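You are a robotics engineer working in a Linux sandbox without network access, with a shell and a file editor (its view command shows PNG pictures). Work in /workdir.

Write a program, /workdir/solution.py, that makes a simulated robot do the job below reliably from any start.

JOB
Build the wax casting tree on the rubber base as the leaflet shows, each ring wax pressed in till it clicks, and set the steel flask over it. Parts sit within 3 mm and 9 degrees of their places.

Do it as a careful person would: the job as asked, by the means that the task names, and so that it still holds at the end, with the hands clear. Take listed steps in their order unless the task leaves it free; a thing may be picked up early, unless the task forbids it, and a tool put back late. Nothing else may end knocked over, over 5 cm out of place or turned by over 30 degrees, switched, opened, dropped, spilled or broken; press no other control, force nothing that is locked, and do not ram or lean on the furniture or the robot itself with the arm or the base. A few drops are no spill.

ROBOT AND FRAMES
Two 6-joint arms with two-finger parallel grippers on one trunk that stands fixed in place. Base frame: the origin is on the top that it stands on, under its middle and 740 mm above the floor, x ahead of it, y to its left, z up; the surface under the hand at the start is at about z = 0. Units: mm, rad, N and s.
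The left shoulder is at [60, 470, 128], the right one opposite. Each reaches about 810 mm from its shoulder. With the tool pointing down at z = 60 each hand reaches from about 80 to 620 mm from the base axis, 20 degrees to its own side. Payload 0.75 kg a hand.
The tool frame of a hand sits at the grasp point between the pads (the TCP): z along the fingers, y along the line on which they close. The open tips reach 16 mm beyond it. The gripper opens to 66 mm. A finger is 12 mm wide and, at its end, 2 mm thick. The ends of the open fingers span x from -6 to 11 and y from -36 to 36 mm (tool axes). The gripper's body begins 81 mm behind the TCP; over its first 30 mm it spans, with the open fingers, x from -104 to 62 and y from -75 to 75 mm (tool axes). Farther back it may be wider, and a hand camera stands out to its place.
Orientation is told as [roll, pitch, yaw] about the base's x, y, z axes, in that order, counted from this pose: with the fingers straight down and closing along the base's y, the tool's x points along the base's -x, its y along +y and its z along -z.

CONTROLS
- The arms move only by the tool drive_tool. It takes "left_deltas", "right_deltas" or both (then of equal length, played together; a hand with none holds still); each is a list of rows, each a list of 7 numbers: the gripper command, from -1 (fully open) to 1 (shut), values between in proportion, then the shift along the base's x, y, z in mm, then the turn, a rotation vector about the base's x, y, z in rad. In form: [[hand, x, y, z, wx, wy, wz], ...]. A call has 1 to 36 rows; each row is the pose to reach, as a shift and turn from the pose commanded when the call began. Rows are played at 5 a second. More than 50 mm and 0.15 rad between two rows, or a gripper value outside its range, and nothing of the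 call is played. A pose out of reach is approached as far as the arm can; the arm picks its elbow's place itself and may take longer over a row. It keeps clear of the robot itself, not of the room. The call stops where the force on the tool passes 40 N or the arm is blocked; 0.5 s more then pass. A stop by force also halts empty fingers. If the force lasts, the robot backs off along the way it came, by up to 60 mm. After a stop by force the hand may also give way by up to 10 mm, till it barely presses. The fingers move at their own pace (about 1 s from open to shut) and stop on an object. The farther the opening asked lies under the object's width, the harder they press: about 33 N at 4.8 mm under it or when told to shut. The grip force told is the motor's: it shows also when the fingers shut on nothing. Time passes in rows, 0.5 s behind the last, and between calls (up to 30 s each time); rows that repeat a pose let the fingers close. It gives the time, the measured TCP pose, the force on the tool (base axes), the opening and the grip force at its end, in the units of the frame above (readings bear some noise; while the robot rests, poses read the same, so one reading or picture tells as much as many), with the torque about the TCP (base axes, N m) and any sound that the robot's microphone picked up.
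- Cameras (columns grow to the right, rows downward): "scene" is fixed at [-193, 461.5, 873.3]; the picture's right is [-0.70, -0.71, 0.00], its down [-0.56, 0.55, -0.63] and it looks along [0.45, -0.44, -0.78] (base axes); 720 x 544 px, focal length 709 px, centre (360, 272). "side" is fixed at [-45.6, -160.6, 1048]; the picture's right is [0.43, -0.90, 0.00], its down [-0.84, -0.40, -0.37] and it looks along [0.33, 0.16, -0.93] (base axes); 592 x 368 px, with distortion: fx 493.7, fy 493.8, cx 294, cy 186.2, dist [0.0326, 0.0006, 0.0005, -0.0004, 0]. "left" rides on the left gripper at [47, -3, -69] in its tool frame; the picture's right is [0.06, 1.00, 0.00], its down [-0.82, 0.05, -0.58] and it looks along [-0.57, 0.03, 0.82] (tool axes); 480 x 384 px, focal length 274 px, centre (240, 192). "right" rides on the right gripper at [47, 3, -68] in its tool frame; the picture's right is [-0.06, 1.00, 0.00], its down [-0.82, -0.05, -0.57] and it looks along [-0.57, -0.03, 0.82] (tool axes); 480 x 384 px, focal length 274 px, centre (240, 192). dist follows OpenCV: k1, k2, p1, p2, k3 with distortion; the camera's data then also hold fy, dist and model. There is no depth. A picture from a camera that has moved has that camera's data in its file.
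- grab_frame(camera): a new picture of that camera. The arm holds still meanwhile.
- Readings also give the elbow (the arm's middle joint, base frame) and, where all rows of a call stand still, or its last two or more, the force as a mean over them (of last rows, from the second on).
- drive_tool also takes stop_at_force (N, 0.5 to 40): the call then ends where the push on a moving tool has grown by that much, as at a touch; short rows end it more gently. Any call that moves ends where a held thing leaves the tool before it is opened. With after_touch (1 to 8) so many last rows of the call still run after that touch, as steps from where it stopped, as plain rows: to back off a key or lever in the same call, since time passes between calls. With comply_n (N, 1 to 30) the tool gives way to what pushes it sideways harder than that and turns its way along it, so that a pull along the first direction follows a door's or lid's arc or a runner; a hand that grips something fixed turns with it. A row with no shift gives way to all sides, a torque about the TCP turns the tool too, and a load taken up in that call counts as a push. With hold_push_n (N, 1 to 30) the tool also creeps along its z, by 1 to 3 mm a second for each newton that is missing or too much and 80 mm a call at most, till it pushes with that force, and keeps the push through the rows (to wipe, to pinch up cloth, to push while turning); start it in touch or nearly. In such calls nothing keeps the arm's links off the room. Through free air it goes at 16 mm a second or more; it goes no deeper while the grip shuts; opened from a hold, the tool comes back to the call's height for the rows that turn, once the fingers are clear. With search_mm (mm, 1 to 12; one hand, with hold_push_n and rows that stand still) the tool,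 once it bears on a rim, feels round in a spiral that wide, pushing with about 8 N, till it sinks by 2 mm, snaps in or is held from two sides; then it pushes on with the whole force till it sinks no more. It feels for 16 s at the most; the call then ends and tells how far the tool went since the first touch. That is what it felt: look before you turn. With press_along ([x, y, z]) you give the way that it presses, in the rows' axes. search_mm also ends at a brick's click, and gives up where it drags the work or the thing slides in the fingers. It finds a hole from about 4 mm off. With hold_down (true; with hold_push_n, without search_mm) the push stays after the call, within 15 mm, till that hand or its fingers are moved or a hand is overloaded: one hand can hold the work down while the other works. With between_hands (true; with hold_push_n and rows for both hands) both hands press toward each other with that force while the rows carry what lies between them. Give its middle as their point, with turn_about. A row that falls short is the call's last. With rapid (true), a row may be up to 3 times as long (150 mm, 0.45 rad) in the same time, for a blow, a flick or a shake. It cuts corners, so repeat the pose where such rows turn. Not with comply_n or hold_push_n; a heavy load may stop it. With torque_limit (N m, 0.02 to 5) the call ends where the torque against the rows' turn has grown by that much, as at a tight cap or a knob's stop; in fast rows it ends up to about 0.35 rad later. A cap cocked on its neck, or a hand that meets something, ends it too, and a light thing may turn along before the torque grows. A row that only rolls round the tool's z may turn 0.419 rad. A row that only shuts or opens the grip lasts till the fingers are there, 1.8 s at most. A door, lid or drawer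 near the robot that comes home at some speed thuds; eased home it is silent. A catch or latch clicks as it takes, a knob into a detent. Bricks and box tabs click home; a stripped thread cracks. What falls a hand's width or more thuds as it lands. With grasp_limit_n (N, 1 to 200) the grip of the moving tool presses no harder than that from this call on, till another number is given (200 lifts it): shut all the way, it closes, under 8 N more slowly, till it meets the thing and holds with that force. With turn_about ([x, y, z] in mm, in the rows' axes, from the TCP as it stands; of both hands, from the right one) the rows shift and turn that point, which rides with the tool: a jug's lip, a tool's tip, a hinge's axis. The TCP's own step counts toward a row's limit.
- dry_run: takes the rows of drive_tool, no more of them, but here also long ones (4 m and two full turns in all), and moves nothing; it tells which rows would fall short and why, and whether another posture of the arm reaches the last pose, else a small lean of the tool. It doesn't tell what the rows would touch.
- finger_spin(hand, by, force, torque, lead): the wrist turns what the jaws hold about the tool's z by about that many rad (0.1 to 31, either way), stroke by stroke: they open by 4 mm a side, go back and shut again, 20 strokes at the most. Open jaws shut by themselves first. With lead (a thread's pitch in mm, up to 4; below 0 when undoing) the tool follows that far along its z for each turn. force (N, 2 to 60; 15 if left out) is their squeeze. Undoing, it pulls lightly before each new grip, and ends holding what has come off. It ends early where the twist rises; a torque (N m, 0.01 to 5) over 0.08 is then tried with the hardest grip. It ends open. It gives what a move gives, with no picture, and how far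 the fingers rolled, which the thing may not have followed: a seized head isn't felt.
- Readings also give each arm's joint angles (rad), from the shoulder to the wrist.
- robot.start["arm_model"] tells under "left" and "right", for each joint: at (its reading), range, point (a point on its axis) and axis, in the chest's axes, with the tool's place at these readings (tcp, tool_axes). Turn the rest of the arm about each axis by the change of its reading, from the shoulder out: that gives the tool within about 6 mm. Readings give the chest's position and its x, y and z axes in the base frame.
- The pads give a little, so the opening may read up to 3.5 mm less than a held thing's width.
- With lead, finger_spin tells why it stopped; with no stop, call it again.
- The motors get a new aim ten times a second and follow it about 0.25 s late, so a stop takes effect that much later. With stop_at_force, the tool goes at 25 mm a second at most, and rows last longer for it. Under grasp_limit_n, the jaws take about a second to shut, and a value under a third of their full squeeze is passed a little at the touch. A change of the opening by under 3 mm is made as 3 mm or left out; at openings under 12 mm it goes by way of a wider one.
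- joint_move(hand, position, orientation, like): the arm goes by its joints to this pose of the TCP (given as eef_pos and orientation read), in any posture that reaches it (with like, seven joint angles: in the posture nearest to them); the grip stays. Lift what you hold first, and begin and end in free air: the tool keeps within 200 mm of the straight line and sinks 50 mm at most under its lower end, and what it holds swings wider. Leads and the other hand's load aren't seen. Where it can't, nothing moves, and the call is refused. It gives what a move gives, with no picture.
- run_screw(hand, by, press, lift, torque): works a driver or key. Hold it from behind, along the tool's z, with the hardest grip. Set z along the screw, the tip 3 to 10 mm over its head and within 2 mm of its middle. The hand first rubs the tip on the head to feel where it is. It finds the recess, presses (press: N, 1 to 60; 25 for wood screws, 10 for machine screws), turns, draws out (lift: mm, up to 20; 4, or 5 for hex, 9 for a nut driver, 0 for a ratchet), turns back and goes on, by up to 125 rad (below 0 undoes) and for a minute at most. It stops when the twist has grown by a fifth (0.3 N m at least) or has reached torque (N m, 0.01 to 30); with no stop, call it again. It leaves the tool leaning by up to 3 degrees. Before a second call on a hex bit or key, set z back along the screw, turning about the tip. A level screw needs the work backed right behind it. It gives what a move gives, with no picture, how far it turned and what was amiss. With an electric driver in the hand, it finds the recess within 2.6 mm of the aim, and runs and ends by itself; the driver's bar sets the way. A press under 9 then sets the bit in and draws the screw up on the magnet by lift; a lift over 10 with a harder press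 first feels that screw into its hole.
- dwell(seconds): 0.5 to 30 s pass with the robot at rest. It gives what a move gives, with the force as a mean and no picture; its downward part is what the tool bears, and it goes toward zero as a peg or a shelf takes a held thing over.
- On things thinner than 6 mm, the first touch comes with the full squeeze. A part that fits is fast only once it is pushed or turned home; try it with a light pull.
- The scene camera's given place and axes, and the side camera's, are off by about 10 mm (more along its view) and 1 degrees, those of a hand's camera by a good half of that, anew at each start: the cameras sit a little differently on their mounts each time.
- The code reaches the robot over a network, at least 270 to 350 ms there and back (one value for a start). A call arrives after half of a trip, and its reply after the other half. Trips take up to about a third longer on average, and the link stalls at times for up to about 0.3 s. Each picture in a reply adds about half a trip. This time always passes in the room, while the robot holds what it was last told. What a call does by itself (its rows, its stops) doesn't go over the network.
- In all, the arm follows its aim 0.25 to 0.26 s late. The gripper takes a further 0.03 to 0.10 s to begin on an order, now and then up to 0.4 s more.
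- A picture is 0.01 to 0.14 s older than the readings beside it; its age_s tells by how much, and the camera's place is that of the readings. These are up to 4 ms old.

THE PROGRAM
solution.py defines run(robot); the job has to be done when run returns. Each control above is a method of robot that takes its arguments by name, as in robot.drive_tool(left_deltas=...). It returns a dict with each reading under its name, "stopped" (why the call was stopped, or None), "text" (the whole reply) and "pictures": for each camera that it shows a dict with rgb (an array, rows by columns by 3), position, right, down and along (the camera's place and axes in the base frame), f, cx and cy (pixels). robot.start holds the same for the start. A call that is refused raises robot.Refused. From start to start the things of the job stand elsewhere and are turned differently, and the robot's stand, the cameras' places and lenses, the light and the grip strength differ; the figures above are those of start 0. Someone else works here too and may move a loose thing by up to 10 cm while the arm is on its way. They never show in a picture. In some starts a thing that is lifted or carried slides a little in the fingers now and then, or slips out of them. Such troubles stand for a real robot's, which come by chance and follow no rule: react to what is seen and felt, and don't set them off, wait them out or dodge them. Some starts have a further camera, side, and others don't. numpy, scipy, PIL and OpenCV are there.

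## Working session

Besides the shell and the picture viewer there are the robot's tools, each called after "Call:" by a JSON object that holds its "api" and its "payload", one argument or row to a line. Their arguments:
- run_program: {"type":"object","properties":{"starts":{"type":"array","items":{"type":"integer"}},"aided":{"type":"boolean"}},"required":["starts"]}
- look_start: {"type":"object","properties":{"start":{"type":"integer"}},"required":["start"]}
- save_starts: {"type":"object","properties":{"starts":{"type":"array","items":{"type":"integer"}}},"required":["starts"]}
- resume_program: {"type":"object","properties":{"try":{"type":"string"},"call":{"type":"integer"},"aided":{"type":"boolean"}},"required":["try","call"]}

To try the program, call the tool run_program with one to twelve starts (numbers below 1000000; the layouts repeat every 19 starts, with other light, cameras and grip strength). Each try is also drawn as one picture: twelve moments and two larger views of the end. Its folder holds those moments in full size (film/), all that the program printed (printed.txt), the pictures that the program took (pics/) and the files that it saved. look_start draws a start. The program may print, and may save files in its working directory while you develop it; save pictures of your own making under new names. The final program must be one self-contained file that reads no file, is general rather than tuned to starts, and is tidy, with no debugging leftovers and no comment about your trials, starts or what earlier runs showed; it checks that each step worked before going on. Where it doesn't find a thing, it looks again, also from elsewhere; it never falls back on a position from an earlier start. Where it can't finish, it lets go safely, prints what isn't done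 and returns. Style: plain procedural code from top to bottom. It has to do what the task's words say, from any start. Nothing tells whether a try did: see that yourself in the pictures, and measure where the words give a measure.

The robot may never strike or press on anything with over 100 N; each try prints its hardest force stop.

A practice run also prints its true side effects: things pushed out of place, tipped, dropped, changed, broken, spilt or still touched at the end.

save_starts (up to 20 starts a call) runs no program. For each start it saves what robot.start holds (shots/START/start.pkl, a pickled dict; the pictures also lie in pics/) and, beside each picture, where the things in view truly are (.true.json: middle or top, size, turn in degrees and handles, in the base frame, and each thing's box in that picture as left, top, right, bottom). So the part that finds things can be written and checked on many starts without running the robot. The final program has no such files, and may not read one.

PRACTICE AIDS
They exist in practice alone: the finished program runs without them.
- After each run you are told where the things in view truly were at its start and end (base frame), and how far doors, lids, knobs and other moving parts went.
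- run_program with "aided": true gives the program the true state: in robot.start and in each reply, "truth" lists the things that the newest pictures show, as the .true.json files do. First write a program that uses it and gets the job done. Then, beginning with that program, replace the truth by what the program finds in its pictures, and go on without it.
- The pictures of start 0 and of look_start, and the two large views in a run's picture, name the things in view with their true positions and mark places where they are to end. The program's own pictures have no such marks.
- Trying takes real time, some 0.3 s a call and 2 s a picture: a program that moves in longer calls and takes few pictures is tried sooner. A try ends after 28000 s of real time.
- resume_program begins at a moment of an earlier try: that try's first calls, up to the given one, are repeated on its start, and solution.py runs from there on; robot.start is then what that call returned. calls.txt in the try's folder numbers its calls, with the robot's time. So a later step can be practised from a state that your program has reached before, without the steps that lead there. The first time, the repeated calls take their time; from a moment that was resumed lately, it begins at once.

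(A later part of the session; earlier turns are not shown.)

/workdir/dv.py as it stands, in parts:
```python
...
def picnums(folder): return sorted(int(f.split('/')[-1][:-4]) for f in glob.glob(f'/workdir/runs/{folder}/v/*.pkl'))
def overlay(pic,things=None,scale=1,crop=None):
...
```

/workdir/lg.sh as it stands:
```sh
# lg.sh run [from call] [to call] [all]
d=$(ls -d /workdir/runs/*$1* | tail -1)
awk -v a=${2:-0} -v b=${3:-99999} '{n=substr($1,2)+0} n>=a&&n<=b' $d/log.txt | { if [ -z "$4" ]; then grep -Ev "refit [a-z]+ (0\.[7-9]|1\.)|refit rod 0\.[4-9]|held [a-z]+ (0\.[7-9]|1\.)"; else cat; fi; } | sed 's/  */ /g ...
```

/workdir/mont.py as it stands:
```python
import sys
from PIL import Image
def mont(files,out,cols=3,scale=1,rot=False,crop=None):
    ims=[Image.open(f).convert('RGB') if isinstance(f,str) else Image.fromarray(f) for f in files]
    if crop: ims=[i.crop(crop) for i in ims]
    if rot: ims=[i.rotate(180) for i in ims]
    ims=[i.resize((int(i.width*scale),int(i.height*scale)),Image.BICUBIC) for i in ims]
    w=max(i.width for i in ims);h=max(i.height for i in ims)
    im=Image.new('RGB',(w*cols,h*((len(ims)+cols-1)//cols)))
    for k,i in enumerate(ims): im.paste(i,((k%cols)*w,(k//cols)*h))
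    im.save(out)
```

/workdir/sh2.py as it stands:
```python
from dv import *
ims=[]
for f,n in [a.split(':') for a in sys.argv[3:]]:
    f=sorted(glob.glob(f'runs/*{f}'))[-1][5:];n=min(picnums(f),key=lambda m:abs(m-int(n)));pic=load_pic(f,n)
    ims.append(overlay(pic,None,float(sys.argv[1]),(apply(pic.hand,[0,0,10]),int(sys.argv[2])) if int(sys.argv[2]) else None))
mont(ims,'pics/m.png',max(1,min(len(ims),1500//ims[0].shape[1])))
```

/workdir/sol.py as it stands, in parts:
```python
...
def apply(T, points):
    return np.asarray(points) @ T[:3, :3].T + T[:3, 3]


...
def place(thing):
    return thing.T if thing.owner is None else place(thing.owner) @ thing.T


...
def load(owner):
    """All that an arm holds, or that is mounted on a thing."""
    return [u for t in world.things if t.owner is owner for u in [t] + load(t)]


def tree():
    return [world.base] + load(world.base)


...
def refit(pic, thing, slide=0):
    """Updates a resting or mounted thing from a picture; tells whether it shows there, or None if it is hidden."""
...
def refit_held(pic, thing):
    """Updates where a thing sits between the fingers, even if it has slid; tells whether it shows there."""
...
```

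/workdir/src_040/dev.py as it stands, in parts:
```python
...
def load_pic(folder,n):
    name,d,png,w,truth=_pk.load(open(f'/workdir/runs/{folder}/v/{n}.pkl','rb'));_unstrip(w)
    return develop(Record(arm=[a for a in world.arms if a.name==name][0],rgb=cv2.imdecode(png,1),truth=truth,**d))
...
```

Call:
{"api": "run_program", "payload": {
  "starts": [25,28,30,31,33,36,3,35]
}}

```text
start 25: the program ran to its end; ended at 539 s after 281 calls; force stops 0; side effects: none; picture: runs/041_start25/film.png
truly, at the start (base frame, mm): rubber sprue base middle [291.0, -3.0, 11.0], turned 3.0 degrees; red sprue rod middle [360.0, 120.0, 42.0], turned -90.0 degrees; orange wax runner middle [440.0, 200.0, 6.0], turned 83.0 degrees; red wax spacer middle [484.0, 13.0, 17.0], turned 120.0 degrees; yellow wax runner middle [361.0, 377.0, 6.0], turned 97.0 degrees; steel casting flask middle [382.0, -181.0, 60.0], turned 16.0 degrees; blue ring wax middle [270.0, 310.0, 25.0], turned 0.0 degrees; blue ring wax middle [270.0, 270.0, 25.0], turned 0.0 degrees; blue ring wax middle [270.0, 230.0, 25.0], turned 0.0 degrees; blue ring wax middle [270.0, 190.0, 25.0], turned 0.0 degrees; green ring wax middle [344.0, -296.0, 4.0], turned -146.0 degrees; green ring wax middle [134.0, -140.0, 4.0], turned 102.0 degrees; green ring wax middle [239.0, -418.0, 4.0], turned -171.0 degrees; green ring wax middle [466.0, -250.0, 4.0], turned 11.0 degrees; purple ring wax middle [173.0, -282.0, 5.0], turned 33.0 degrees; casting leaflet middle [623.0, 72.0, 133.0], turned -89.0 degrees
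truly, at the end (base frame, mm): rubber sprue base middle [291.0, -4.0, 11.0], turned 3.0 degrees; red sprue rod middle [291.0, -4.0, 44.0], turned 93.0 degrees; orange wax runner middle [291.0, -4.0, 28.0], turned -88.0 degrees; red wax spacer middle [484.0, 13.0, 17.0], turned 120.0 degrees; yellow wax runner middle [361.0, 377.0, 6.0], turned 97.0 degrees; steel casting flask middle [382.0, -181.0, 60.0], turned 16.0 degrees; blue ring wax middle [263.0, -6.0, 43.0], turned 92.0 degrees; blue ring wax middle [292.0, -32.0, 43.0], turned 95.0 degrees; blue ring wax middle [290.0, 23.0, 43.0], turned -89.0 degrees; blue ring wax middle [318.0, -3.0, 43.0], turned -86.0 degrees; green ring wax middle [344.0, -296.0, 4.0], turned -146.0 degrees; green ring wax middle [134.0, -140.0, 4.0], turned 102.0 degrees; green ring wax middle [239.0, -418.0, 4.0], turned -171.0 degrees; green ring wax middle [466.0, -250.0, 4.0], turned 11.0 degrees; purple ring wax middle [173.0, -282.0, 5.0], turned 33.0 degrees; casting leaflet middle [623.0, 72.0, 133.0], turned -89.0 degrees

start 28: the program ran to its end; ended at 696 s after 331 calls; force stops 0; side effects: none; picture: runs/041_start28/film.png
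truly, at the start (base frame, mm): rubber sprue base middle [213.0, 15.0, 11.0], turned -101.0 degrees; red sprue rod middle [360.0, 120.0, 42.0], turned -90.0 degrees; orange wax runner middle [429.0, 319.0, 6.0], turned -30.0 degrees; red wax spacer middle [371.0, -35.0, 17.0], turned 88.0 degrees; yellow wax runner middle [173.0, 368.0, 6.0], turned -79.0 degrees; steel casting flask middle [331.0, -206.0, 60.0], turned -77.0 degrees; blue ring wax middle [270.0, 310.0, 25.0], turned 0.0 degrees; blue ring wax middle [270.0, 270.0, 25.0], turned 0.0 degrees; blue ring wax middle [270.0, 230.0, 25.0], turned 0.0 degrees; blue ring wax middle [270.0, 190.0, 25.0], turned 0.0 degrees; green ring wax middle [265.0, -83.0, 4.0], turned -62.0 degrees; green ring wax middle [207.0, -271.0, 4.0], turned 158.0 degrees; green ring wax middle [311.0, -410.0, 4.0], turned -66.0 degrees; green ring wax middle [102.0, -323.0, 4.0], turned 106.0 degrees; purple ring wax middle [402.0, -309.0, 5.0], turned 169.0 degrees; casting leaflet middle [608.0, -51.0, 133.0], turned -95.0 degrees
truly, at the end (base frame, mm): rubber sprue base middle [212.0, 14.0, 11.0], turned -101.0 degrees; red sprue rod middle [213.0, 14.0, 44.0], turned 80.0 degrees; orange wax runner middle [212.0, 14.0, 28.0], turned -10.0 degrees; red wax spacer middle [371.0, -35.0, 17.0], turned 88.0 degrees; yellow wax runner middle [173.0, 368.0, 6.0], turned -79.0 degrees; steel casting flask middle [331.0, -206.0, 60.0], turned -77.0 degrees; blue ring wax middle [185.0, 18.0, 44.0], turned 59.0 degrees; blue ring wax middle [239.0, 39.0, 15.0], turned 91.0 degrees; blue ring wax middle [182.0, -99.0, 8.0], turned 150.0 degrees; blue ring wax middle [217.0, 41.0, 44.0], turned -91.0 degrees; green ring wax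 middle [265.0, -83.0, 4.0], turned -62.0 degrees; green ring wax middle [207.0, -271.0, 4.0], turned 158.0 degrees; green ring wax middle [311.0, -410.0, 4.0], turned -66.0 degrees; green ring wax middle [102.0, -323.0, 4.0], turned 106.0 degrees; purple ring wax middle [402.0, -309.0, 5.0], turned 169.0 degrees
Setback: the blue ring does not show in the fingers.
Setback: the blue ring does not show in the fingers.
Setback: the blue ring does not show where it was.
Setback: neither arm can bring the blue ring to its place.
Setback: neither arm can bring the blue ring to its place.
Setback: neither arm can bring the blue ring to its place.
Setback: neither arm can bring the blue ring to its place.
Setback: neither arm can bring the blue ring to its place.
Setback: neither arm can bring the blue ring to its place.
Setback: neither arm can bring the blue ring to its place.
Not done; still to be seated: 1 steel flask, 1 red spacer, 1 yellow runner, 4 blue ring, 4 green ring, 1 purple ring.

start 30: the program ran to its end; ended at 502 s after 245 calls; force stops 0; side effects: none; picture: runs/041_start30/film.png
truly, at the start (base frame, mm): rubber sprue base middle [307.0, 3.0, 11.0], turned -108.0 degrees; red sprue rod middle [260.0, 120.0, 42.0], turned -90.0 degrees; orange wax runner middle [350.0, 119.0, 6.0], turned 89.0 degrees; red wax spacer middle [314.0, -196.0, 17.0], turned 164.0 degrees; yellow wax runner middle [240.0, 248.0, 6.0], turned -25.0 degrees; steel casting flask middle [73.0, -257.0, 60.0], turned 34.0 degrees; blue ring wax middle [170.0, 310.0, 25.0], turned 0.0 degrees; blue ring wax middle [170.0, 270.0, 25.0], turned 0.0 degrees; blue ring wax middle [170.0, 230.0, 25.0], turned 0.0 degrees; blue ring wax middle [170.0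, 190.0, 25.0], turned 0.0 degrees; green ring wax middle [260.0, -269.0, 4.0], turned -165.0 degrees; green ring wax middle [209.0, -261.0, 4.0], turned 151.0 degrees; green ring wax middle [122.0, 27.0, 4.0], turned 128.0 degrees; green ring wax middle [204.0, 7.0, 4.0], turned 64.0 degrees; purple ring wax middle [187.0, -391.0, 5.0], turned -63.0 degrees; casting leaflet middle [511.0, -56.0, 133.0], turned -87.0 degrees
truly, at the end (base frame, mm): rubber sprue base middle [307.0, 3.0, 11.0], turned -107.0 degrees; red sprue rod middle [307.0, 3.0, 44.0], turned 161.0 degrees; orange wax runner middle [307.0, 3.0, 28.0], turned -109.0 degrees; red wax spacer middle [314.0, -196.0, 17.0], turned 164.0 degrees; yellow wax runner middle [313.0, 192.0, 6.0], turned -23.0 degrees; steel casting flask middle [73.0, -257.0, 60.0], turned 34.0 degrees; blue ring wax middle [280.0, 12.0, 44.0], turned -105.0 degrees; blue ring wax middle [315.0, 29.0, 44.0], turned 72.0 degrees; blue ring wax middle [288.0, -15.0, 10.0], turned -60.0 degrees; blue ring wax middle [332.0, -6.0, 44.0], turned -100.0 degrees; green ring wax middle [260.0, -269.0, 4.0], turned -165.0 degrees; green ring wax middle [209.0, -261.0, 4.0], turned 151.0 degrees; green ring wax middle [122.0, 27.0, 4.0], turned 128.0 degrees; green ring wax middle [204.0, 7.0, 4.0], turned 64.0 degrees; purple ring wax middle [187.0, -391.0, 5.0], turned -63.0 degrees
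Setback: the blue ring does not show where it was.
Setback: neither arm can bring the blue ring to its place.
Setback: neither arm can bring the blue ring to its place.
Setback: neither arm can bring the blue ring to its place.
Setback: neither arm can bring the blue ring to its place.
Setback: neither arm can bring the blue ring to its place.
Setback: neither arm can bring the blue ring to its place.
Setback: neither arm can bring the blue ring to its place.
Not done; still to be seated: 1 steel flask, 1 red spacer, 1 yellow runner, 4 blue ring, 4 green ring, 1 purple ring.

start 31: the program ran to its end; ended at 583 s after 306 calls; force stops 0; side effects: none; picture: runs/041_start31/film.png
truly, at the start (base frame, mm): rubber sprue base middle [316.0, -34.0, 11.0], turned 159.0 degrees; red sprue rod middle [360.0, 120.0, 42.0], turned -90.0 degrees; orange wax runner middle [202.0, 185.0, 6.0], turned -84.0 degrees; red wax spacer middle [209.0, -114.0, 17.0], turned -157.0 degrees; yellow wax runner middle [444.0, 362.0, 6.0], turned 11.0 degrees; steel casting flask middle [382.0, -317.0, 60.0], turned -3.0 degrees; blue ring wax middle [270.0, 310.0, 25.0], turned 0.0 degrees; blue ring wax middle [270.0, 270.0, 25.0], turned 0.0 degrees; blue ring wax middle [270.0, 230.0, 25.0], turned 0.0 degrees; blue ring wax middle [270.0, 190.0, 25.0], turned 0.0 degrees; green ring wax middle [373.0, -140.0, 4.0], turned -7.0 degrees; green ring wax middle [325.0, 70.0, 4.0], turned 57.0 degrees; green ring wax middle [308.0, -412.0, 4.0], turned -65.0 degrees; green ring wax middle [165.0, -238.0, 4.0], turned 99.0 degrees; purple ring wax middle [237.0, -419.0, 5.0], turned -44.0 degrees; casting leaflet middle [537.0, 38.0, 133.0], turned -89.0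 degrees
truly, at the end (base frame, mm): rubber sprue base middle [315.0, -33.0, 11.0], turned 159.0 degrees; red sprue rod middle [315.0, -33.0, 44.0], turned 158.0 degrees; orange wax runner middle [315.0, -33.0, 28.0], turned 158.0 degrees; red wax spacer middle [209.0, -114.0, 17.0], turned -157.0 degrees; yellow wax runner middle [444.0, 362.0, 6.0], turned 11.0 degrees; steel casting flask middle [382.0, -317.0, 60.0], turned -3.0 degrees; blue ring wax middle [305.0, -58.0, 43.0], turned 69.0 degrees; blue ring wax middle [289.0, -23.0, 43.0], turned 69.0 degrees; blue ring wax middle [325.0, -7.0, 43.0], turned -111.0 degrees; blue ring wax middle [340.0, -43.0, 43.0], turned -112.0 degrees; green ring wax middle [373.0, -140.0, 4.0], turned -7.0 degrees; green ring wax middle [325.0, 70.0, 4.0], turned 57.0 degrees; green ring wax middle [308.0, -412.0, 4.0], turned -65.0 degrees; green ring wax middle [165.0, -238.0, 4.0], turned 99.0 degrees; purple ring wax middle [237.0, -419.0, 5.0], turned -44.0 degrees; casting leaflet middle [537.0, 38.0, 133.0], turned -89.0 degrees
Setback: the orange runner does not show where it was.

start 33: the program ran to its end; ended at 1237 s after 646 calls; force stops 0; side effects: none; picture: runs/041_start33/film.png
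truly, at the start (base frame, mm): rubber sprue base middle [339.0, -172.0, 11.0], turned -32.0 degrees; red sprue rod middle [360.0, 120.0, 42.0], turned -90.0 degrees; orange wax runner middle [416.0, 253.0, 6.0], turned 62.0 degrees; red wax spacer middle [199.0, -89.0, 17.0], turned -25.0 degrees; yellow wax runner middle [305.0, 451.0, 6.0], turned 140.0 degrees; steel casting flask middle [408.0, -383.0, 60.0], turned -165.0 degrees; blue ring wax middle [270.0, 310.0, 25.0], turned 0.0 degrees; blue ring wax middle [270.0, 270.0, 25.0], turned 0.0 degrees; blue ring wax middle [270.0, 230.0, 25.0], turned 0.0 degrees; blue ring wax middle [270.0, 190.0, 25.0], turned 0.0 degrees; green ring wax middle [183.0, -367.0, 4.0], turned -101.0 degrees; green ring wax middle [91.0, -21.0, 4.0], turned -172.0 degrees; green ring wax middle [274.0, -27.0, 4.0], turned 114.0 degrees; green ring wax middle [168.0, -261.0, 4.0], turned 111.0 degrees; purple ring wax middle [438.0, 70.0, 5.0], turned 133.0 degrees; casting leaflet middle [601.0, 22.0, 133.0], turned -94.0 degrees
truly, at the end (base frame, mm): rubber sprue base middle [339.0, -169.0, 11.0], turned -32.0 degrees; red sprue rod middle [339.0, -169.0, 44.0], turned -32.0 degrees; orange wax runner middle [339.0, -169.0, 28.0], turned -122.0 degrees; red wax spacer middle [199.0, -89.0, 17.0], turned -25.0 degrees; yellow wax runner middle [305.0, 451.0, 6.0], turned 140.0 degrees; steel casting flask middle [408.0, -383.0, 60.0], turned -165.0 degrees; blue ring wax middle [353.0, -146.0, 43.0], turned 56.0 degrees; blue ring wax middle [324.0, -192.0, 43.0], turned 53.0 degrees; blue ring wax middle [315.0, -154.0, 43.0], turned 58.0 degrees; blue ring wax middle [362.0, -184.0, 43.0], turned -120.0 degrees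; green ring wax middle [183.0, -367.0, 4.0], turned -101.0 degrees; green ring wax middle [91.0, -21.0, 4.0], turned -172.0 degrees; green ring wax middle [274.0, -27.0, 4.0], turned 114.0 degrees; green ring wax middle [168.0, -261.0, 4.0], turned 111.0 degrees; purple ring wax middle [438.0, 70.0, 5.0], turned 133.0 degrees; casting leaflet middle [601.0, 22.0, 133.0], turned -94.0 degrees
Setback: the orange runner does not show where it was.
Setback: the orange runner does not show where it was.
Setback: the orange runner does not show where it was.
Setback: the orange runner does not show where it was.
Setback: the orange runner does not show where it was.
Setback: the blue ring cannot be mounted the way that it is held.

start 36: the program ran to its end; ended at 957 s after 502 calls; force stops 0; side effects: none; picture: runs/041_start36/film.png
truly, at the start (base frame, mm): rubber sprue base middle [66.0, -143.0, 11.0], turned -153.0 degrees; red sprue rod middle [360.0, 120.0, 42.0], turned -90.0 degrees; orange wax runner middle [156.0, 329.0, 6.0], turned -10.0 degrees; red wax spacer middle [363.0, 19.0, 17.0], turned 176.0 degrees; yellow wax runner middle [300.0, 426.0, 6.0], turned 112.0 degrees; steel casting flask middle [389.0, -256.0, 60.0], turned 39.0 degrees; blue ring wax middle [270.0, 310.0, 25.0], turned 0.0 degrees; blue ring wax middle [270.0, 270.0, 25.0], turned 0.0 degrees; blue ring wax middle [270.0, 230.0, 25.0], turned 0.0 degrees; blue ring wax middle [270.0, 190.0, 25.0], turned 0.0 degrees; green ring wax middle [300.0, 7.0, 4.0], turned 155.0 degrees; green ring wax middle [300.0, 91.0, 4.0], turned 134.0 degrees; green ring wax middle [208.0, -242.0, 4.0], turned -90.0 degrees; green ring wax middle [431.0, -104.0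, 4.0], turned 148.0 degrees; purple ring wax middle [341.0, -358.0, 5.0], turned -89.0 degrees; casting leaflet middle [614.0, -46.0, 133.0], turned -90.0 degrees
truly, at the end (base frame, mm): rubber sprue base middle [66.0, -144.0, 11.0], turned -153.0 degrees; red sprue rod middle [66.0, -143.0, 44.0], turned 27.0 degrees; orange wax runner middle [66.0, -143.0, 28.0], turned 117.0 degrees; red wax spacer middle [363.0, 19.0, 17.0], turned 176.0 degrees; yellow wax runner middle [300.0, 426.0, 6.0], turned 112.0 degrees; steel casting flask middle [389.0, -256.0, 60.0], turned 39.0 degrees; blue ring wax middle [54.0, -119.0, 43.0], turned 117.0 degrees; blue ring wax middle [42.0, -156.0, 43.0], turned 112.0 degrees; blue ring wax middle [91.0, -131.0, 43.0], turned -65.0 degrees; blue ring wax middle [79.0, -168.0, 43.0], turned -61.0 degrees; green ring wax middle [300.0, 7.0, 4.0], turned 155.0 degrees; green ring wax middle [300.0, 91.0, 4.0], turned 134.0 degrees; green ring wax middle [208.0, -242.0, 4.0], turned -90.0 degrees; green ring wax middle [431.0, -104.0, 4.0], turned 148.0 degrees; purple ring wax middle [341.0, -358.0, 5.0], turned -89.0 degrees
Setback: the orange runner does not show where it was.
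Setback: the blue ring does not show where it was.
Setback: the orange runner does not show where it was.
Setback: the orange runner does not show where it was.
Setback: the orange runner does not show where it was.
Setback: the orange runner does not show where it was.

start 3: the program ran to its end; ended at 562 s after 276 calls; force stops 0; side effects: none; picture: runs/041_start3/film.png
truly, at the start (base frame, mm): rubber sprue base middle [146.0, -80.0, 11.0], turned -63.0 degrees; red sprue rod middle [260.0, 120.0, 42.0], turned -90.0 degrees; orange wax runner middle [342.0, 50.0, 6.0], turned -161.0 degrees; red wax spacer middle [323.0, -212.0, 17.0], turned -67.0 degrees; yellow wax runner middle [422.0, 361.0, 6.0], turned -139.0 degrees; steel casting flask middle [300.0, -59.0, 60.0], turned -95.0 degrees; blue ring wax middle [170.0, 310.0, 25.0], turned 0.0 degrees; blue ring wax middle [170.0, 270.0, 25.0], turned 0.0 degrees; blue ring wax middle [170.0, 230.0, 25.0], turned 0.0 degrees; blue ring wax middle [170.0, 190.0, 25.0], turned 0.0 degrees; green ring wax middle [241.0, -253.0, 4.0], turned -43.0 degrees; green ring wax middle [-16.0, -95.0, 4.0], turned -108.0 degrees; green ring wax middle [279.0, -200.0, 4.0], turned -153.0 degrees; green ring wax middle [-38.0, -303.0, 4.0], turned 38.0 degrees; purple ring wax middle [141.0, 62.0, 5.0], turned 35.0 degrees; casting leaflet middle [507.0, -49.0, 133.0], turned -93.0 degrees
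truly, at the end (base frame, mm): rubber sprue base middle [146.0, -80.0, 11.0], turned -63.0 degrees; red sprue rod middle [146.0, -78.0, 44.0], turned 117.0 degrees; orange wax runner middle [146.0, -79.0, 28.0], turned -153.0 degrees; red wax spacer middle [323.0, -212.0, 17.0], turned -67.0 degrees; yellow wax runner middle [422.0, 361.0, 6.0], turned -139.0 degrees; steel casting flask middle [300.0, -59.0, 60.0], turned -95.0 degrees; blue ring wax middle [159.0, -103.0, 43.0], turned -154.0 degrees; blue ring wax middle [122.0, -91.0, 43.0], turned 28.0 degrees; blue ring wax middle [134.0, -54.0, 43.0], turned 26.0 degrees; blue ring wax middle [171.0, -66.0, 43.0], turned -155.0 degrees; green ring wax middle [241.0, -253.0, 4.0], turned -43.0 degrees; green ring wax middle [-16.0, -95.0, 4.0], turned -108.0 degrees; green ring wax middle [279.0, -200.0, 4.0], turned -153.0 degrees; green ring wax middle [-38.0, -303.0, 4.0], turned 38.0 degrees; purple ring wax middle [141.0, 62.0, 5.0], turned 35.0 degrees; casting leaflet middle [507.0, -49.0, 133.0], turned -93.0 degrees

start 35: the program ran to its end; ended at 1350 s after 579 calls; force stops 0; side effects: none; picture: runs/041_start35/film.png
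truly, at the start (base frame, mm): rubber sprue base middle [385.0, -159.0, 11.0], turned -10.0 degrees; red sprue rod middle [360.0, 120.0, 42.0], turned -90.0 degrees; orange wax runner middle [104.0, 284.0, 6.0], turned 112.0 degrees; red wax spacer middle [152.0, 0.0, 17.0], turned -1.0 degrees; yellow wax runner middle [420.0, 301.0, 6.0], turned -158.0 degrees; steel casting flask middle [387.0, -401.0, 60.0], turned -75.0 degrees; blue ring wax middle [270.0, 310.0, 25.0], turned 0.0 degrees; blue ring wax middle [270.0, 270.0, 25.0], turned 0.0 degrees; blue ring wax middle [270.0, 230.0, 25.0], turned 0.0 degrees; blue ring wax middle [270.0, 190.0, 25.0], turned 0.0 degrees; green ring wax middle [416.0, 50.0, 4.0], turned -59.0 degrees; green ring wax middle [295.0, -59.0, 4.0], turned 45.0 degrees; green ring wax middle [182.0, -359.0, 4.0], turned -126.0 degrees; green ring wax middle [363.0, -301.0, 4.0], turned 111.0 degrees; purple ring wax middle [236.0, 107.0, 5.0], turned 130.0 degrees; casting leaflet middle [590.0, -50.0, 133.0], turned -89.0 degrees
truly, at the end (base frame, mm): rubber sprue base middle [386.0, -159.0, 11.0], turned -11.0 degrees; red sprue rod middle [386.0, -158.0, 44.0], turned 171.0 degrees; orange wax runner middle [386.0, -158.0, 28.0], turned 173.0 degrees; red wax spacer middle [152.0, 0.0, 17.0], turned -1.0 degrees; yellow wax runner middle [420.0, 301.0, 6.0], turned -158.0 degrees; steel casting flask middle [387.0, -401.0, 60.0], turned -75.0 degrees; blue ring wax middle [371.0, -131.0, 13.0], turned 63.0 degrees; blue ring wax middle [382.0, -185.0, 44.0], turned 80.0 degrees; blue ring wax middle [389.0, -131.0, 44.0], turned -100.0 degrees; blue ring wax middle [402.0, -185.0, 10.0], turned 10.0 degrees; green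 ring wax middle [416.0, 50.0, 4.0], turned -59.0 degrees; green ring wax middle [295.0, -59.0, 4.0], turned 45.0 degrees; green ring wax middle [182.0, -359.0, 4.0], turned -126.0 degrees; green ring wax middle [363.0, -301.0, 4.0], turned 111.0 degrees; purple ring wax middle [236.0, 107.0, 5.0], turned 130.0 degrees
Setback: the blue ring cannot be mounted the way that it is held.
Setback: the blue ring cannot be mounted the way that it is held.
Setback: the blue ring does not show in the fingers.
Setback: the blue ring does not show in the fingers.
Setback: the blue ring does not show in the fingers.
Setback: the blue ring does not show where it was.
Setback: the orange runner does not show where it was.
Setback: neither arm can bring the blue ring to its place.
Setback: neither arm can bring the blue ring to its place.
Setback: neither arm can bring the blue ring to its place.
Setback: neither arm can bring the blue ring to its place.
Setback: neither arm can bring the blue ring to its place.
Setback: neither arm can bring the blue ring to its place.
Setback: neither arm can bring the blue ring to its place.
Setback: neither arm can bring the blue ring to its place.
Not done; still to be seated: 1 steel flask, 1 red spacer, 1 yellow runner, 4 blue ring, 4 green ring, 1 purple ring.
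```

```bash
cd /workdir; for s in 28 30; do echo == $s; ./lg.sh 041_start$s 100 330 | grep -Ev "SLIDE|CHECKPOINT|neither arm|PEEK" | head -56; done
```

```text
== 28
#108 PLAN blue left 9 None [180.41 20.13 47.93] 21.3 [0. 0.25 -0.97] [0. 0. 1.]
#118 gripped blue 21.2 4.3 [0.57 -0.24 -0.39 0.13 0. 0.09]
#123 refit rod 0.18 [-0.7 -4.25]
#129 PECK blue [1.32 -0.75 -5.11 1.42 1.19 -0.55] [-2.1 9.4 1.2]
#132 PLAN blue left 11 None [211.66 43.09 47.44] 7.2 [-0.48 0. -0.88] [0. 0. 1.]
#142 gripped blue 6.8 9.9 [-0.56 -0.96 -0.59 0.18 -0.05 -0.17]
#147 refit rod 0.00 [-4.5 -4.5]
#156 PECK blue [0.31 -0.92 -5.69 4.29 -1.69 0.6 ] [0.1 0.9 3.2]
#159 PLAN blue left 25 None [202.87 -10.36 47.41] 7.2 [-0.48 0. -0.88] [0. 0. 1.]
#168 gripped blue 6.5 20.5 [-0.69 -0.34 -0.28 -0.1 0.16 -0.07]
#171 SEAT 0 10 0.04
#173 refit runner 0.00 0 [0. 0. 0. 0. 0. 0.] [0.37 -1.01 0.09 0. ]
#175 refit rod 0.26 [2.95 3.3 ]
#182 refit rod 0.38 [1.33 0.1 ]
#182 slid? 0.00 0.00 0.7
#182 held blue 0.00 0 [0.21 0.25 -0.08 -1.41 0.06 -0.61]
#182 SETBACK the blue ring does not show in the fingers 
#201 make_out blue [173.41 -98.06 8.45] 0.88 [0.88 0.88 0.88 0.88 0.88 0.88 0.75 0.73] [171.28 -97.2 8.64] [-0.92 -0. 0.38]
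#201 FOUND blue None [171.28 -97.2 8.64]
#201 PLAN blue left 25 None [202.9 -10.48 47.62] 7.2 [-0.48 0. -0.88] [0. 0. 1.]
#213 gripped blue 6.5 14.7 [0.34 0.07 0.31 0.08 0.16 0.03]
#216 SEAT 0 10 0.04
#218 refit runner 0.00 0 [0. 0. 0. 0. 0. 0.] [0.2 0.21 -0.8 -0. ]
#220 refit rod 0.27 [2.88 -1.77]
#229 refit rod 0.22 [1.83 0.25]
#229 slid? 0.00 0.00 0.6
#229 held blue 0.00 0 [0.21 0.17 -0.05 -1.17 0.08 -1.1 ]
#229 SETBACK the blue ring does not show in the fingers 
#248 make_out blue [102.59 -44.76 8.2 ] 0.88 [0.89 0.89 0.88 0.88 0.88 0.88 0.88 0.74] [104.65 -45.98 8.46] [0.92 -0. 0.39]
#248 FOUND blue None [104.65 -45.98 8.46]
#248 PLAN blue right 8 None [203.02 -10.32 48.05] 7.2 [-0.48 0. -0.88] [0. 0. 1.]
#257 gripped blue 6.5 20.7 [1.78 0.15 -0.38 -0.2 -0. -0.06]
#262 refit rod 0.00 [-4.5 -4.5]
#271 PECK blue [0.81 3.58 -3.79 -3.21 1.27 -0.06] [0.4 1.2 4.2]
#279 PECK blue [0.33 2.81 -3.73 -2.57 1.64 -0.34] [-0.3 0.6 5.2]
#287 PECK blue [0.91 3.87 -4.64 -2.92 1.47 -0.47] [0.7 0.3 3.8]
#295 refit rod 0.23 [-4.5 1.81]
#295 PECK blue [0.65 3.33 -3.66 -2.56 0.86 -0.49] [-2.3 -7.8 1.5]
#303 PECK blue [-0.27 -0.16 -5.76 -2.12 0.73 0.12] [0.1 1.4 5.3]
#306 refit blue 0.00 204 [0. 0. 0. 0. 0. 0.] [0. 0. 0. 0.]
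#306 SETBACK the blue ring does not show where it was 
#310 refit blue 0.02 231 [2. -0.06 0.08 0.05 1.75 -80.07] [0.08 0.05 1.75 -80.07]
#312 refit blue 0.00 154 [0. 0. 0. 0. 0. 0.] [0. 0. 0. 0.]
#315 refit blue 0.00 222 [0. 0. 0. 0. 0. 0.] [0. 0. 0. 0.]
#317 refit blue 0.00 190 [0. 0. 0. 0. 0. 0.] [0. 0. 0. 0.]
#328 make_out blue [233.88 40.37 15.79] 0.72 [0.72 0.72 0.71 0.71 0.71 0.71 0.67 0.61] [229.4 39.61 11.53] [-0.09 -0.93 -0.37]
#328 FOUND blue None [229.4 39.61 11.53]
== 30
#102 PLAN blue left 12 None [335.82 -2.98 48.09] 7.2 [-0.48 0. -0.88] [0. 0. 1.]
#112 gripped blue 6.7 14.3 [1.66 1.51 1. -0. 0.13 -0.13]
#119 refit rod 0.20 [-1.82 0.87]
#126 refit rod 0.00 [-4.5 -4.5]
#126 PECK blue [-1. 0.12 -4.02 0.24 -0.42 0.07] [-2.3 3.3 2.7]
#129 refit rod 0.07 [-3.5 1.7]
#134 refit rod 0.00 [-4.5 -4.5]
#134 PECK blue [-0.72 0.34 -5.82 1.09 -0.45 0.03] [-6.3 6.9 2. ]
#137 PLAN blue right 22 None [302.91 -19.55 47.3 ] 21.3 [-0. -0.72 -0.7 ] [0. 0. 1.]
#141 refit blue 0.00 0 [0. 0. 0. 0. 0. 0.] [-0.45 0.01 0.01 -0. ]
#149 gripped blue 21.0 6.8 [1.58 0.26 0.97 -0.17 0.15 0.03]
#154 SEAT 0 15 0.16
#156 refit rod 0.00 [-4.5 -4.5]
#162 refit rod 0.00 [-4.5 -4.5]
#162 refit runner 0.47 615 [0.74 -0.15 -0.35 6.01 0.86 -0.63] [-0.17 5.58 0.2 -0.66]
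#162 PECK blue [1.08 0.48 -4.92 0.24 0.22 0.27] [-0.9 -1.5 2.7]
#165 refit blue 0.00 45 [0. 0. 0. 0. 0. 0.] [0. 0. 0. 0.]
#165 PLAN blue left 11 None [314.54 30.36 48.32] 7.2 [0.48 0. -0.88] [0. 0. 1.]
#169 refit runner 0.00 0 [0. 0. 0. 0. 0. 0.] [0. 0. 0. 0.]
#171 refit runner 0.00 0 [0. 0. 0. 0. 0. 0.] [0. 0. 0. 0.]
#173 refit runner 0.00 0 [0. 0. 0. 0. 0. 0.] [0. 0. 0. 0.]
#175 gripped blue 6.7 13.3 [-0.3 0.46 -1.77 -0.08 0.17 -0.12]
#180 refit rod 0.00 [-4.5 -4.5]
#189 PECK blue [-0.6 -1.35 -5.91 4.75 -1.01 -0.01] [1.6 -0.8 4.8]
#192 PLAN blue left 10 None [284.46 13.81 47.87] 21.3 [-0. -0.25 -0.97] [0. 0. 1.]
#202 gripped blue 21.0 7.7 [0.5 -0.28 -1.86 0.09 0.35 0.02]
#207 refit rod 0.27 [-4.43 4.5 ]
#216 PECK blue [1.35 -0.37 -5.45 0.29 0.73 0.44] [1.2 -2.6 4.2]
#222 refit blue 0.32 123 [-2.58 4.84 0.23 0.02 -0.36 2.36] [0.23 0.02 -0.36 2.36]
#222 SETBACK the blue ring does not show where it was 
#226 refit blue 0.36 105 [-3.88 2.52 0.32 -0.38 -1.15 -35.26] [0.32 -0.38 -1.15 -35.26]
#228 refit blue 0.00 224 [0. 0. 0. 0. 0. 0.] [0. 0. 0. 0.]
#230 refit blue 0.00 60 [0. 0. 0. 0. 0. 0.] [0. 0. 0. 0.]
#232 refit blue 0.02 117 [0.08 -0.27 -0.02 0.11 0.09 -57.47] [-0.02 0.11 0.09 -57.47]
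#242 make_out blue [286.66 -13.44 11.04] 0.82 [0.83 0.82 0.82 0.82 0.81 0.77 0.68 0.58] [285.8 -15.16 8.03] [-0.03 -1. -0. ]
#242 FOUND blue None [285.8 -15.16 8.03]
```

```bash
cd /workdir && ./py sh2.py 1.5 125 041_start28:175 041_start28:182 041_start28:264 041_start28:271 041_start28:303 041_start30:156 041_start30:162 041_start30:165 041_start28:149 041_start28:156 041_start28:123 041_start28:129; ./lg.sh 041_start28 257 279 all
```

```text
#257 gripped blue 6.5 20.7 [1.78 0.15 -0.38 -0.2 -0. -0.06]
#260 held blue 0.93 234 [0.14 0.13 -0.19 -0.43 0.2 -0.35]
#260 CHECKPOINT picked real 602s sim 533s
#262 refit rod 0.00 [-4.5 -4.5]
#262 held blue 0.95 235 [0.14 0.18 -0.26 -0.95 0.39 0.39]
#262 refit base 0.95 288 [-2.45 -1.57 0.19 0.03 0.07 0. ] [0.19 0.03 0.08 0. ]
#262 refit runner 0.95 415 [-0.38 -1.5 0.3 -0.45 1.1 -3.55] [0.65 -0.36 -0.13 -3.55]
#264 refit rod 0.52 [2.49 0.25]
#264 held blue 0.94 235 [-0.06 0.14 -0.27 -0.58 0.26 -0.35]
#264 refit base 0.98 349 [0.1 0.01 0.38 0.04 -0.02 -0. ] [0.57 0.06 0.06 0. ]
#264 refit runner 0.95 425 [-0.1 -0.24 0.04 0.53 0.07 -0.07] [0.69 0.17 -0.05 -0.07]
#264 PEEK [0. 0. 0.]
#271 refit rod 0.57 [-3.37 1.71]
#271 held blue 0.89 225 [0.03 0.15 -0.42 -1.11 3.45 0.06]
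#271 refit base 0.99 405 [-0.04 0.2 0.34 0.21 -0.07 -0. ] [0.34 0.27 -0.01 0. ]
#271 refit runner 0.91 379 [-0.15 -0.29 0.78 5.4 -1.78 0.89] [1.47 5.58 -1.83 0.89]
#271 PECK blue [0.81 3.58 -3.79 -3.21 1.27 -0.06] [0.4 1.2 4.2]
#274 refit rod 0.53 [-3.48 0.87]
#274 held blue 0.94 237 [-0.17 0.09 -0.25 -0.62 -3. -0.27]
#274 refit base 0.99 355 [0.41 -0.39 -0.39 -0.13 -0.06 -0. ] [0.52 0.14 -0.07 -0. ]
#274 refit runner 0.96 413 [0.05 -0.46 -0.89 -5.13 1.75 -0.24] [0.58 0.45 -0.05 -0.26]
#274 PEEK [0. 0. 0.]
#279 refit rod 0.52 [-4.44 1.66]
#279 held blue 0.90 224 [-0.05 0.14 -0.39 -1.14 2.86 0.19]
#279 refit base 0.95 415 [0.09 0.13 0.17 0.12 0.04 0. ] [0.17 0.26 -0.03 0. ]
#279 refit runner 0.88 363 [-0.11 0.41 1.14 5.39 -2.26 1.17] [1.72 5.84 -2.31 1.18]
#279 PECK blue [0.33 2.81 -3.73 -2.57 1.64 -0.34] [-0.3 0.6 5.2]
```

View /workdir/pics/m.png

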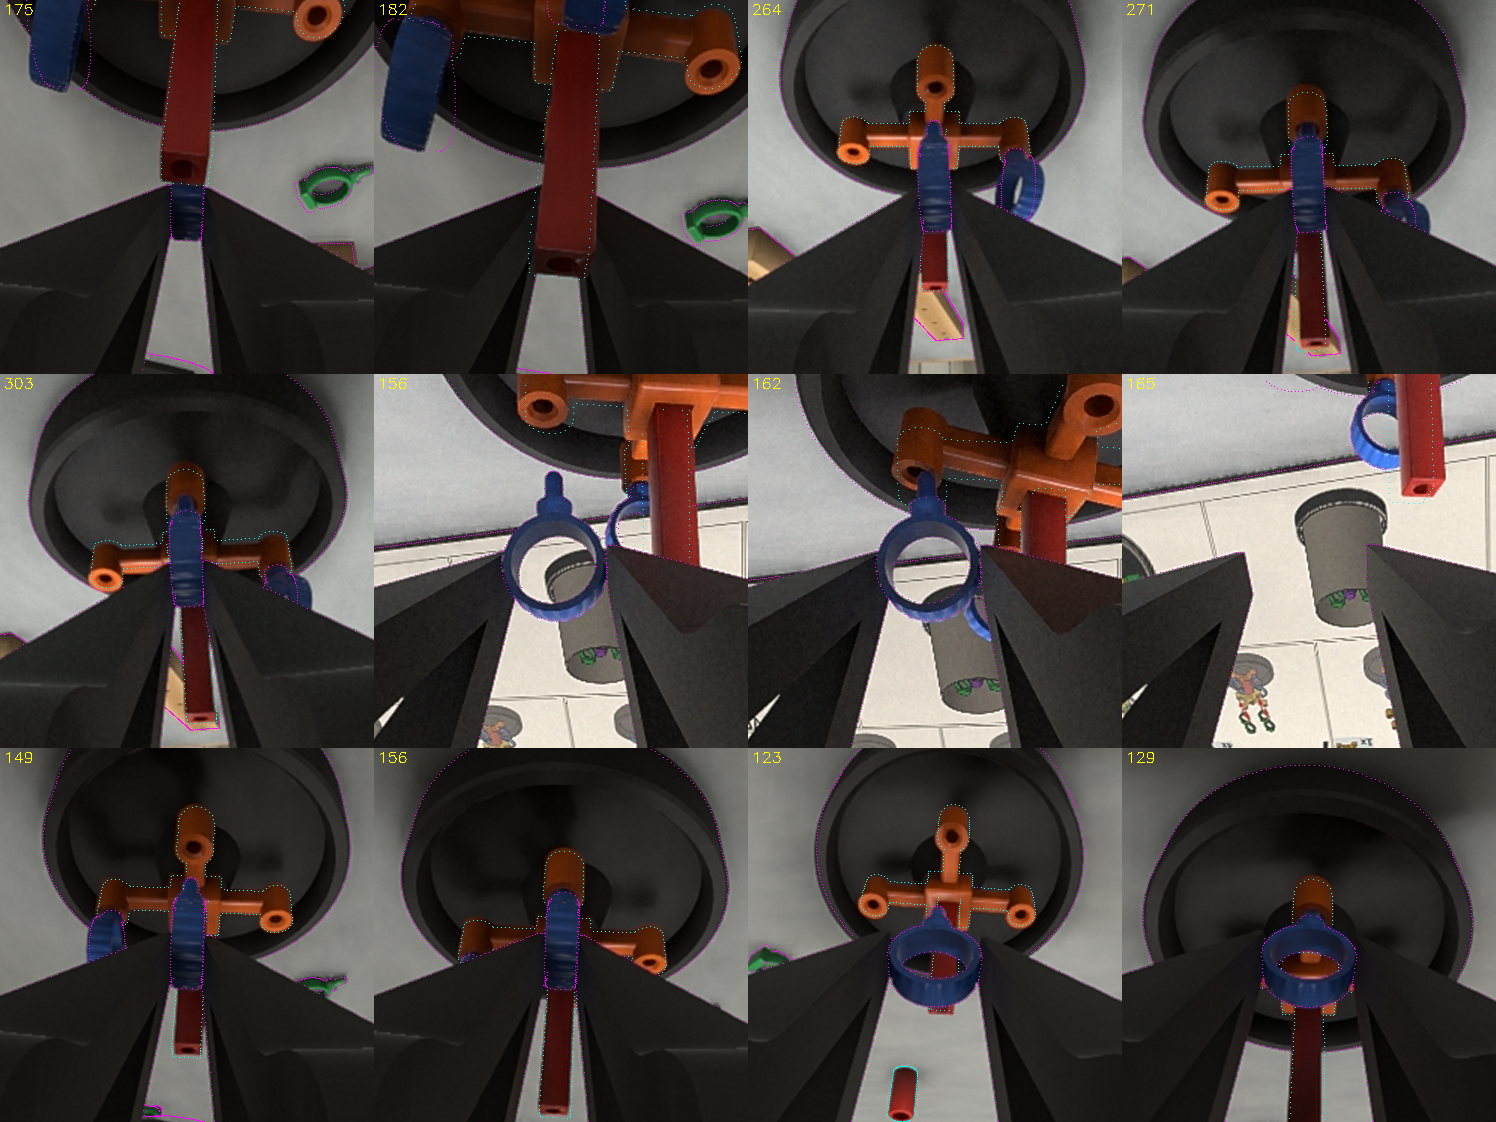

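```bash
cd /workdir && cat > z.py <<'E'
from dv import *
# z.py radius scale run:n ... raw + overlay around the held stem
ims=[];r=int(sys.argv[1]);sc=float(sys.argv[2])
for raw in (1,0):
  for f,n in [a.split(':') for a in sys.argv[3:]]:
    f=sorted(glob.glob(f'runs/*{f}'))[-1][5:];ns=picnums(f);n=min(ns,key=lambda m:abs(m-int(n)));pic=load_pic(f,n)
    h=load(pic.arm)[0];import io,contextlib
    with contextlib.redirect_stdout(io.StringIO()):
        refit_held(pic,h);[refit(pic,t) for t in tree() if t.kind in('base','runner')]
    ims.append(overlay(pic,[] if raw else None,sc,(apply(place(h),[0,0,-12]),r)))
mont(ims,'pics/m.png',len(ims)//2)
E
./py z.py 42 3.5 041_start28:264 041_start28:271 041_start28:303 041_start28:156 041_start30:162; ./lg.sh 041_start28 296 303 all; sed -n '/^#26[3-9] /,/^#305 /p' runs/041_start28/replies.txt | cut -c1-130
```

```text
#298 refit rod 0.55 [-3.76 2.46]
#298 held blue 0.86 240 [-0.16 0.11 -0.28 -0.7 -3.83 0.15]
#298 refit base 0.98 362 [-0.14 -0.17 -0. -0.17 0.08 0. ] [0.45 0.14 -0.03 0. ]
#298 refit runner 0.95 403 [-0.03 -0.49 -1.22 -6.09 1.55 1.21] [0.46 0.42 -0.18 1.19]
#298 PEEK [0. 0. 0.]
#303 refit rod 0.58 [-4.27 2.07]
#303 held blue 0.94 217 [-0.01 0.13 -0.47 -0.95 2.35 -0.16]
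#303 refit base 0.94 434 [-0.25 -0.05 0.29 0.16 0. 0. ] [0.29 0.3 -0.03 0. ]
#303 refit runner 0.75 366 [0.34 0.74 1.3 2.37 0. -0.2 ] [1.75 2.79 -0.17 -0.21]
#303 PECK blue [-0.27 -0.16 -5.76 -2.12 0.73 0.12] [0.1 1.4 5.3]
#263 t543.0 drive {'right_deltas': 7} [201.6, -9.0, 90.5] F[1.3, 0.7, 3.4] o6.5 g21.4 
#265 t545.2 drive {'right_deltas': 4} [202.8, -9.8, 83.3] F[0.0, 1.6, 4.9] o6.5 g20.6 
#266 t546.7 drive {'right_deltas': 3} [202.7, -10.3, 82.2] F[0.2, -1.4, 4.0] o6.5 g21.5 
#267 t548.1 drive {'right_deltas': 3} [202.9, -9.9, 82.3] F[2.6, 4.5, -0.1] o6.5 g21.2 
#268 t549.5 drive {'right_deltas': 3} [201.7, -9.8, 82.3] F[1.7, 2.7, -1.0] o6.5 g20.9 
#269 t551.6 drive {'right_deltas': 6} [201.7, -10.1, 75.6] F[-0.6, 0.7, 4.6] o6.5 g21.5 
#270 t553.2 drive {'right_deltas': 4} [201.8, -9.5, 72.7] F[0.4, 1.2, 4.2] o6.5 g20.6 
#272 t555.5 drive {'right_deltas': 4} [202.1, -8.8, 82.5] F[0.0, 1.8, -7.1] o6.5 g21.6 
#273 t557.3 drive {'right_deltas': 4} [200.7, -14.2, 88.0] F[4.4, 10.9, -2.8] o6.5 g21.3 
#275 t559.5 drive {'right_deltas': 4} [201.9, -10.2, 82.1] F[-1.7, -7.6, -0.9] o6.5 g20.4 
#276 t561.0 drive {'right_deltas': 3} [201.7, -10.9, 81.3] F[3.1, 10.6, -2.2] o6.5 g21.8 
#277 t563.0 drive {'right_deltas': 6} [201.1, -11.5, 74.5] F[-0.5, 1.2, 4.3] o6.5 g20.7 
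#278 t564.6 drive {'right_deltas': 4} [202.1, -11.1, 72.6] F[-0.3, 0.6, 5.2] o6.5 g21.3 
#280 t566.8 drive {'right_deltas': 4} [201.9, -11.2, 82.3] F[1.2, 1.5, -6.9] o6.5 g20.9 
#281 t568.5 drive {'right_deltas': 4} [199.8, -15.0, 88.3] F[4.4, 11.6, -2.6] o6.5 g21.0 
#283 t570.8 drive {'right_deltas': 4} [202.2, -11.4, 81.5] F[-3.5, -9.3, -0.3] o6.5 g21.2 
#284 t572.2 drive {'right_deltas': 3} [203.2, -11.2, 81.8] F[-0.1, -0.9, -0.6] o6.5 g21.2 
#285 t574.2 drive {'right_deltas': 6} [203.5, -11.5, 74.3] F[0.2, 0.7, 3.8] o6.5 g21.5 
#286 t575.8 drive {'right_deltas': 4} [202.9, -11.0, 71.2] F[0.7, 0.3, 3.8] o6.5 g21.3 
#288 t578.0 drive {'right_deltas': 4} [202.7, -11.3, 81.0] F[1.3, 1.7, -6.8] o6.5 g21.2 
#289 t579.7 drive {'right_deltas': 4} [200.8, -15.7, 88.5] F[4.5, 10.0, -2.8] o6.5 g21.1 
#291 t582.1 drive {'right_deltas': 4} [201.5, -11.8, 80.9] F[-1.5, -9.7, -0.2] o6.5 g21.7 
#292 t584.1 drive {'right_deltas': 6} [201.5, -12.1, 74.6] F[0.8, 1.6, 5.0] o6.5 g20.9 
#293 t585.7 drive {'right_deltas': 4} [202.1, -12.2, 72.9] F[1.1, 1.8, 4.8] o6.5 g20.6 
#294 t587.1 drive {'right_deltas': 3} [202.2, -12.0, 72.0] F[-2.3, -7.8, 1.5] o6.5 g21.3 
#296 t589.4 drive {'right_deltas': 4} [203.3, -12.3, 81.7] F[0.8, 1.0, -7.6] o6.5 g21.2 
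#297 t591.1 drive {'right_deltas': 4} [202.1, -17.0, 87.5] F[3.5, 10.9, -2.4] o6.5 g21.1 
#299 t593.4 drive {'right_deltas': 4} [203.9, -13.6, 82.2] F[-2.5, -9.0, 0.2] o6.5 g21.0 
#300 t594.8 drive {'right_deltas': 3} [203.2, -12.8, 81.1] F[-0.6, -2.8, 2.2] o6.5 g21.2 
#301 t596.9 drive {'right_deltas': 6} [203.2, -12.7, 74.3] F[0.1, -0.5, 4.6] o6.5 g21.0 
#302 t598.5 drive {'right_deltas': 4} [202.8, -13.1, 72.4] F[0.1, 1.4, 5.3] o6.5 g21.5 
#304 t600.6 drive {'right_deltas': 2} [202.6, -13.4, 71.0] F[-1.5, -1.6, 2.9] o16.5 g0.1 
#305 t604.4 drive {'right_deltas': 15} [202.4, -14.1, 119.6] F[1.7, 1.2, -6.8] o16.5 g0.2 
```

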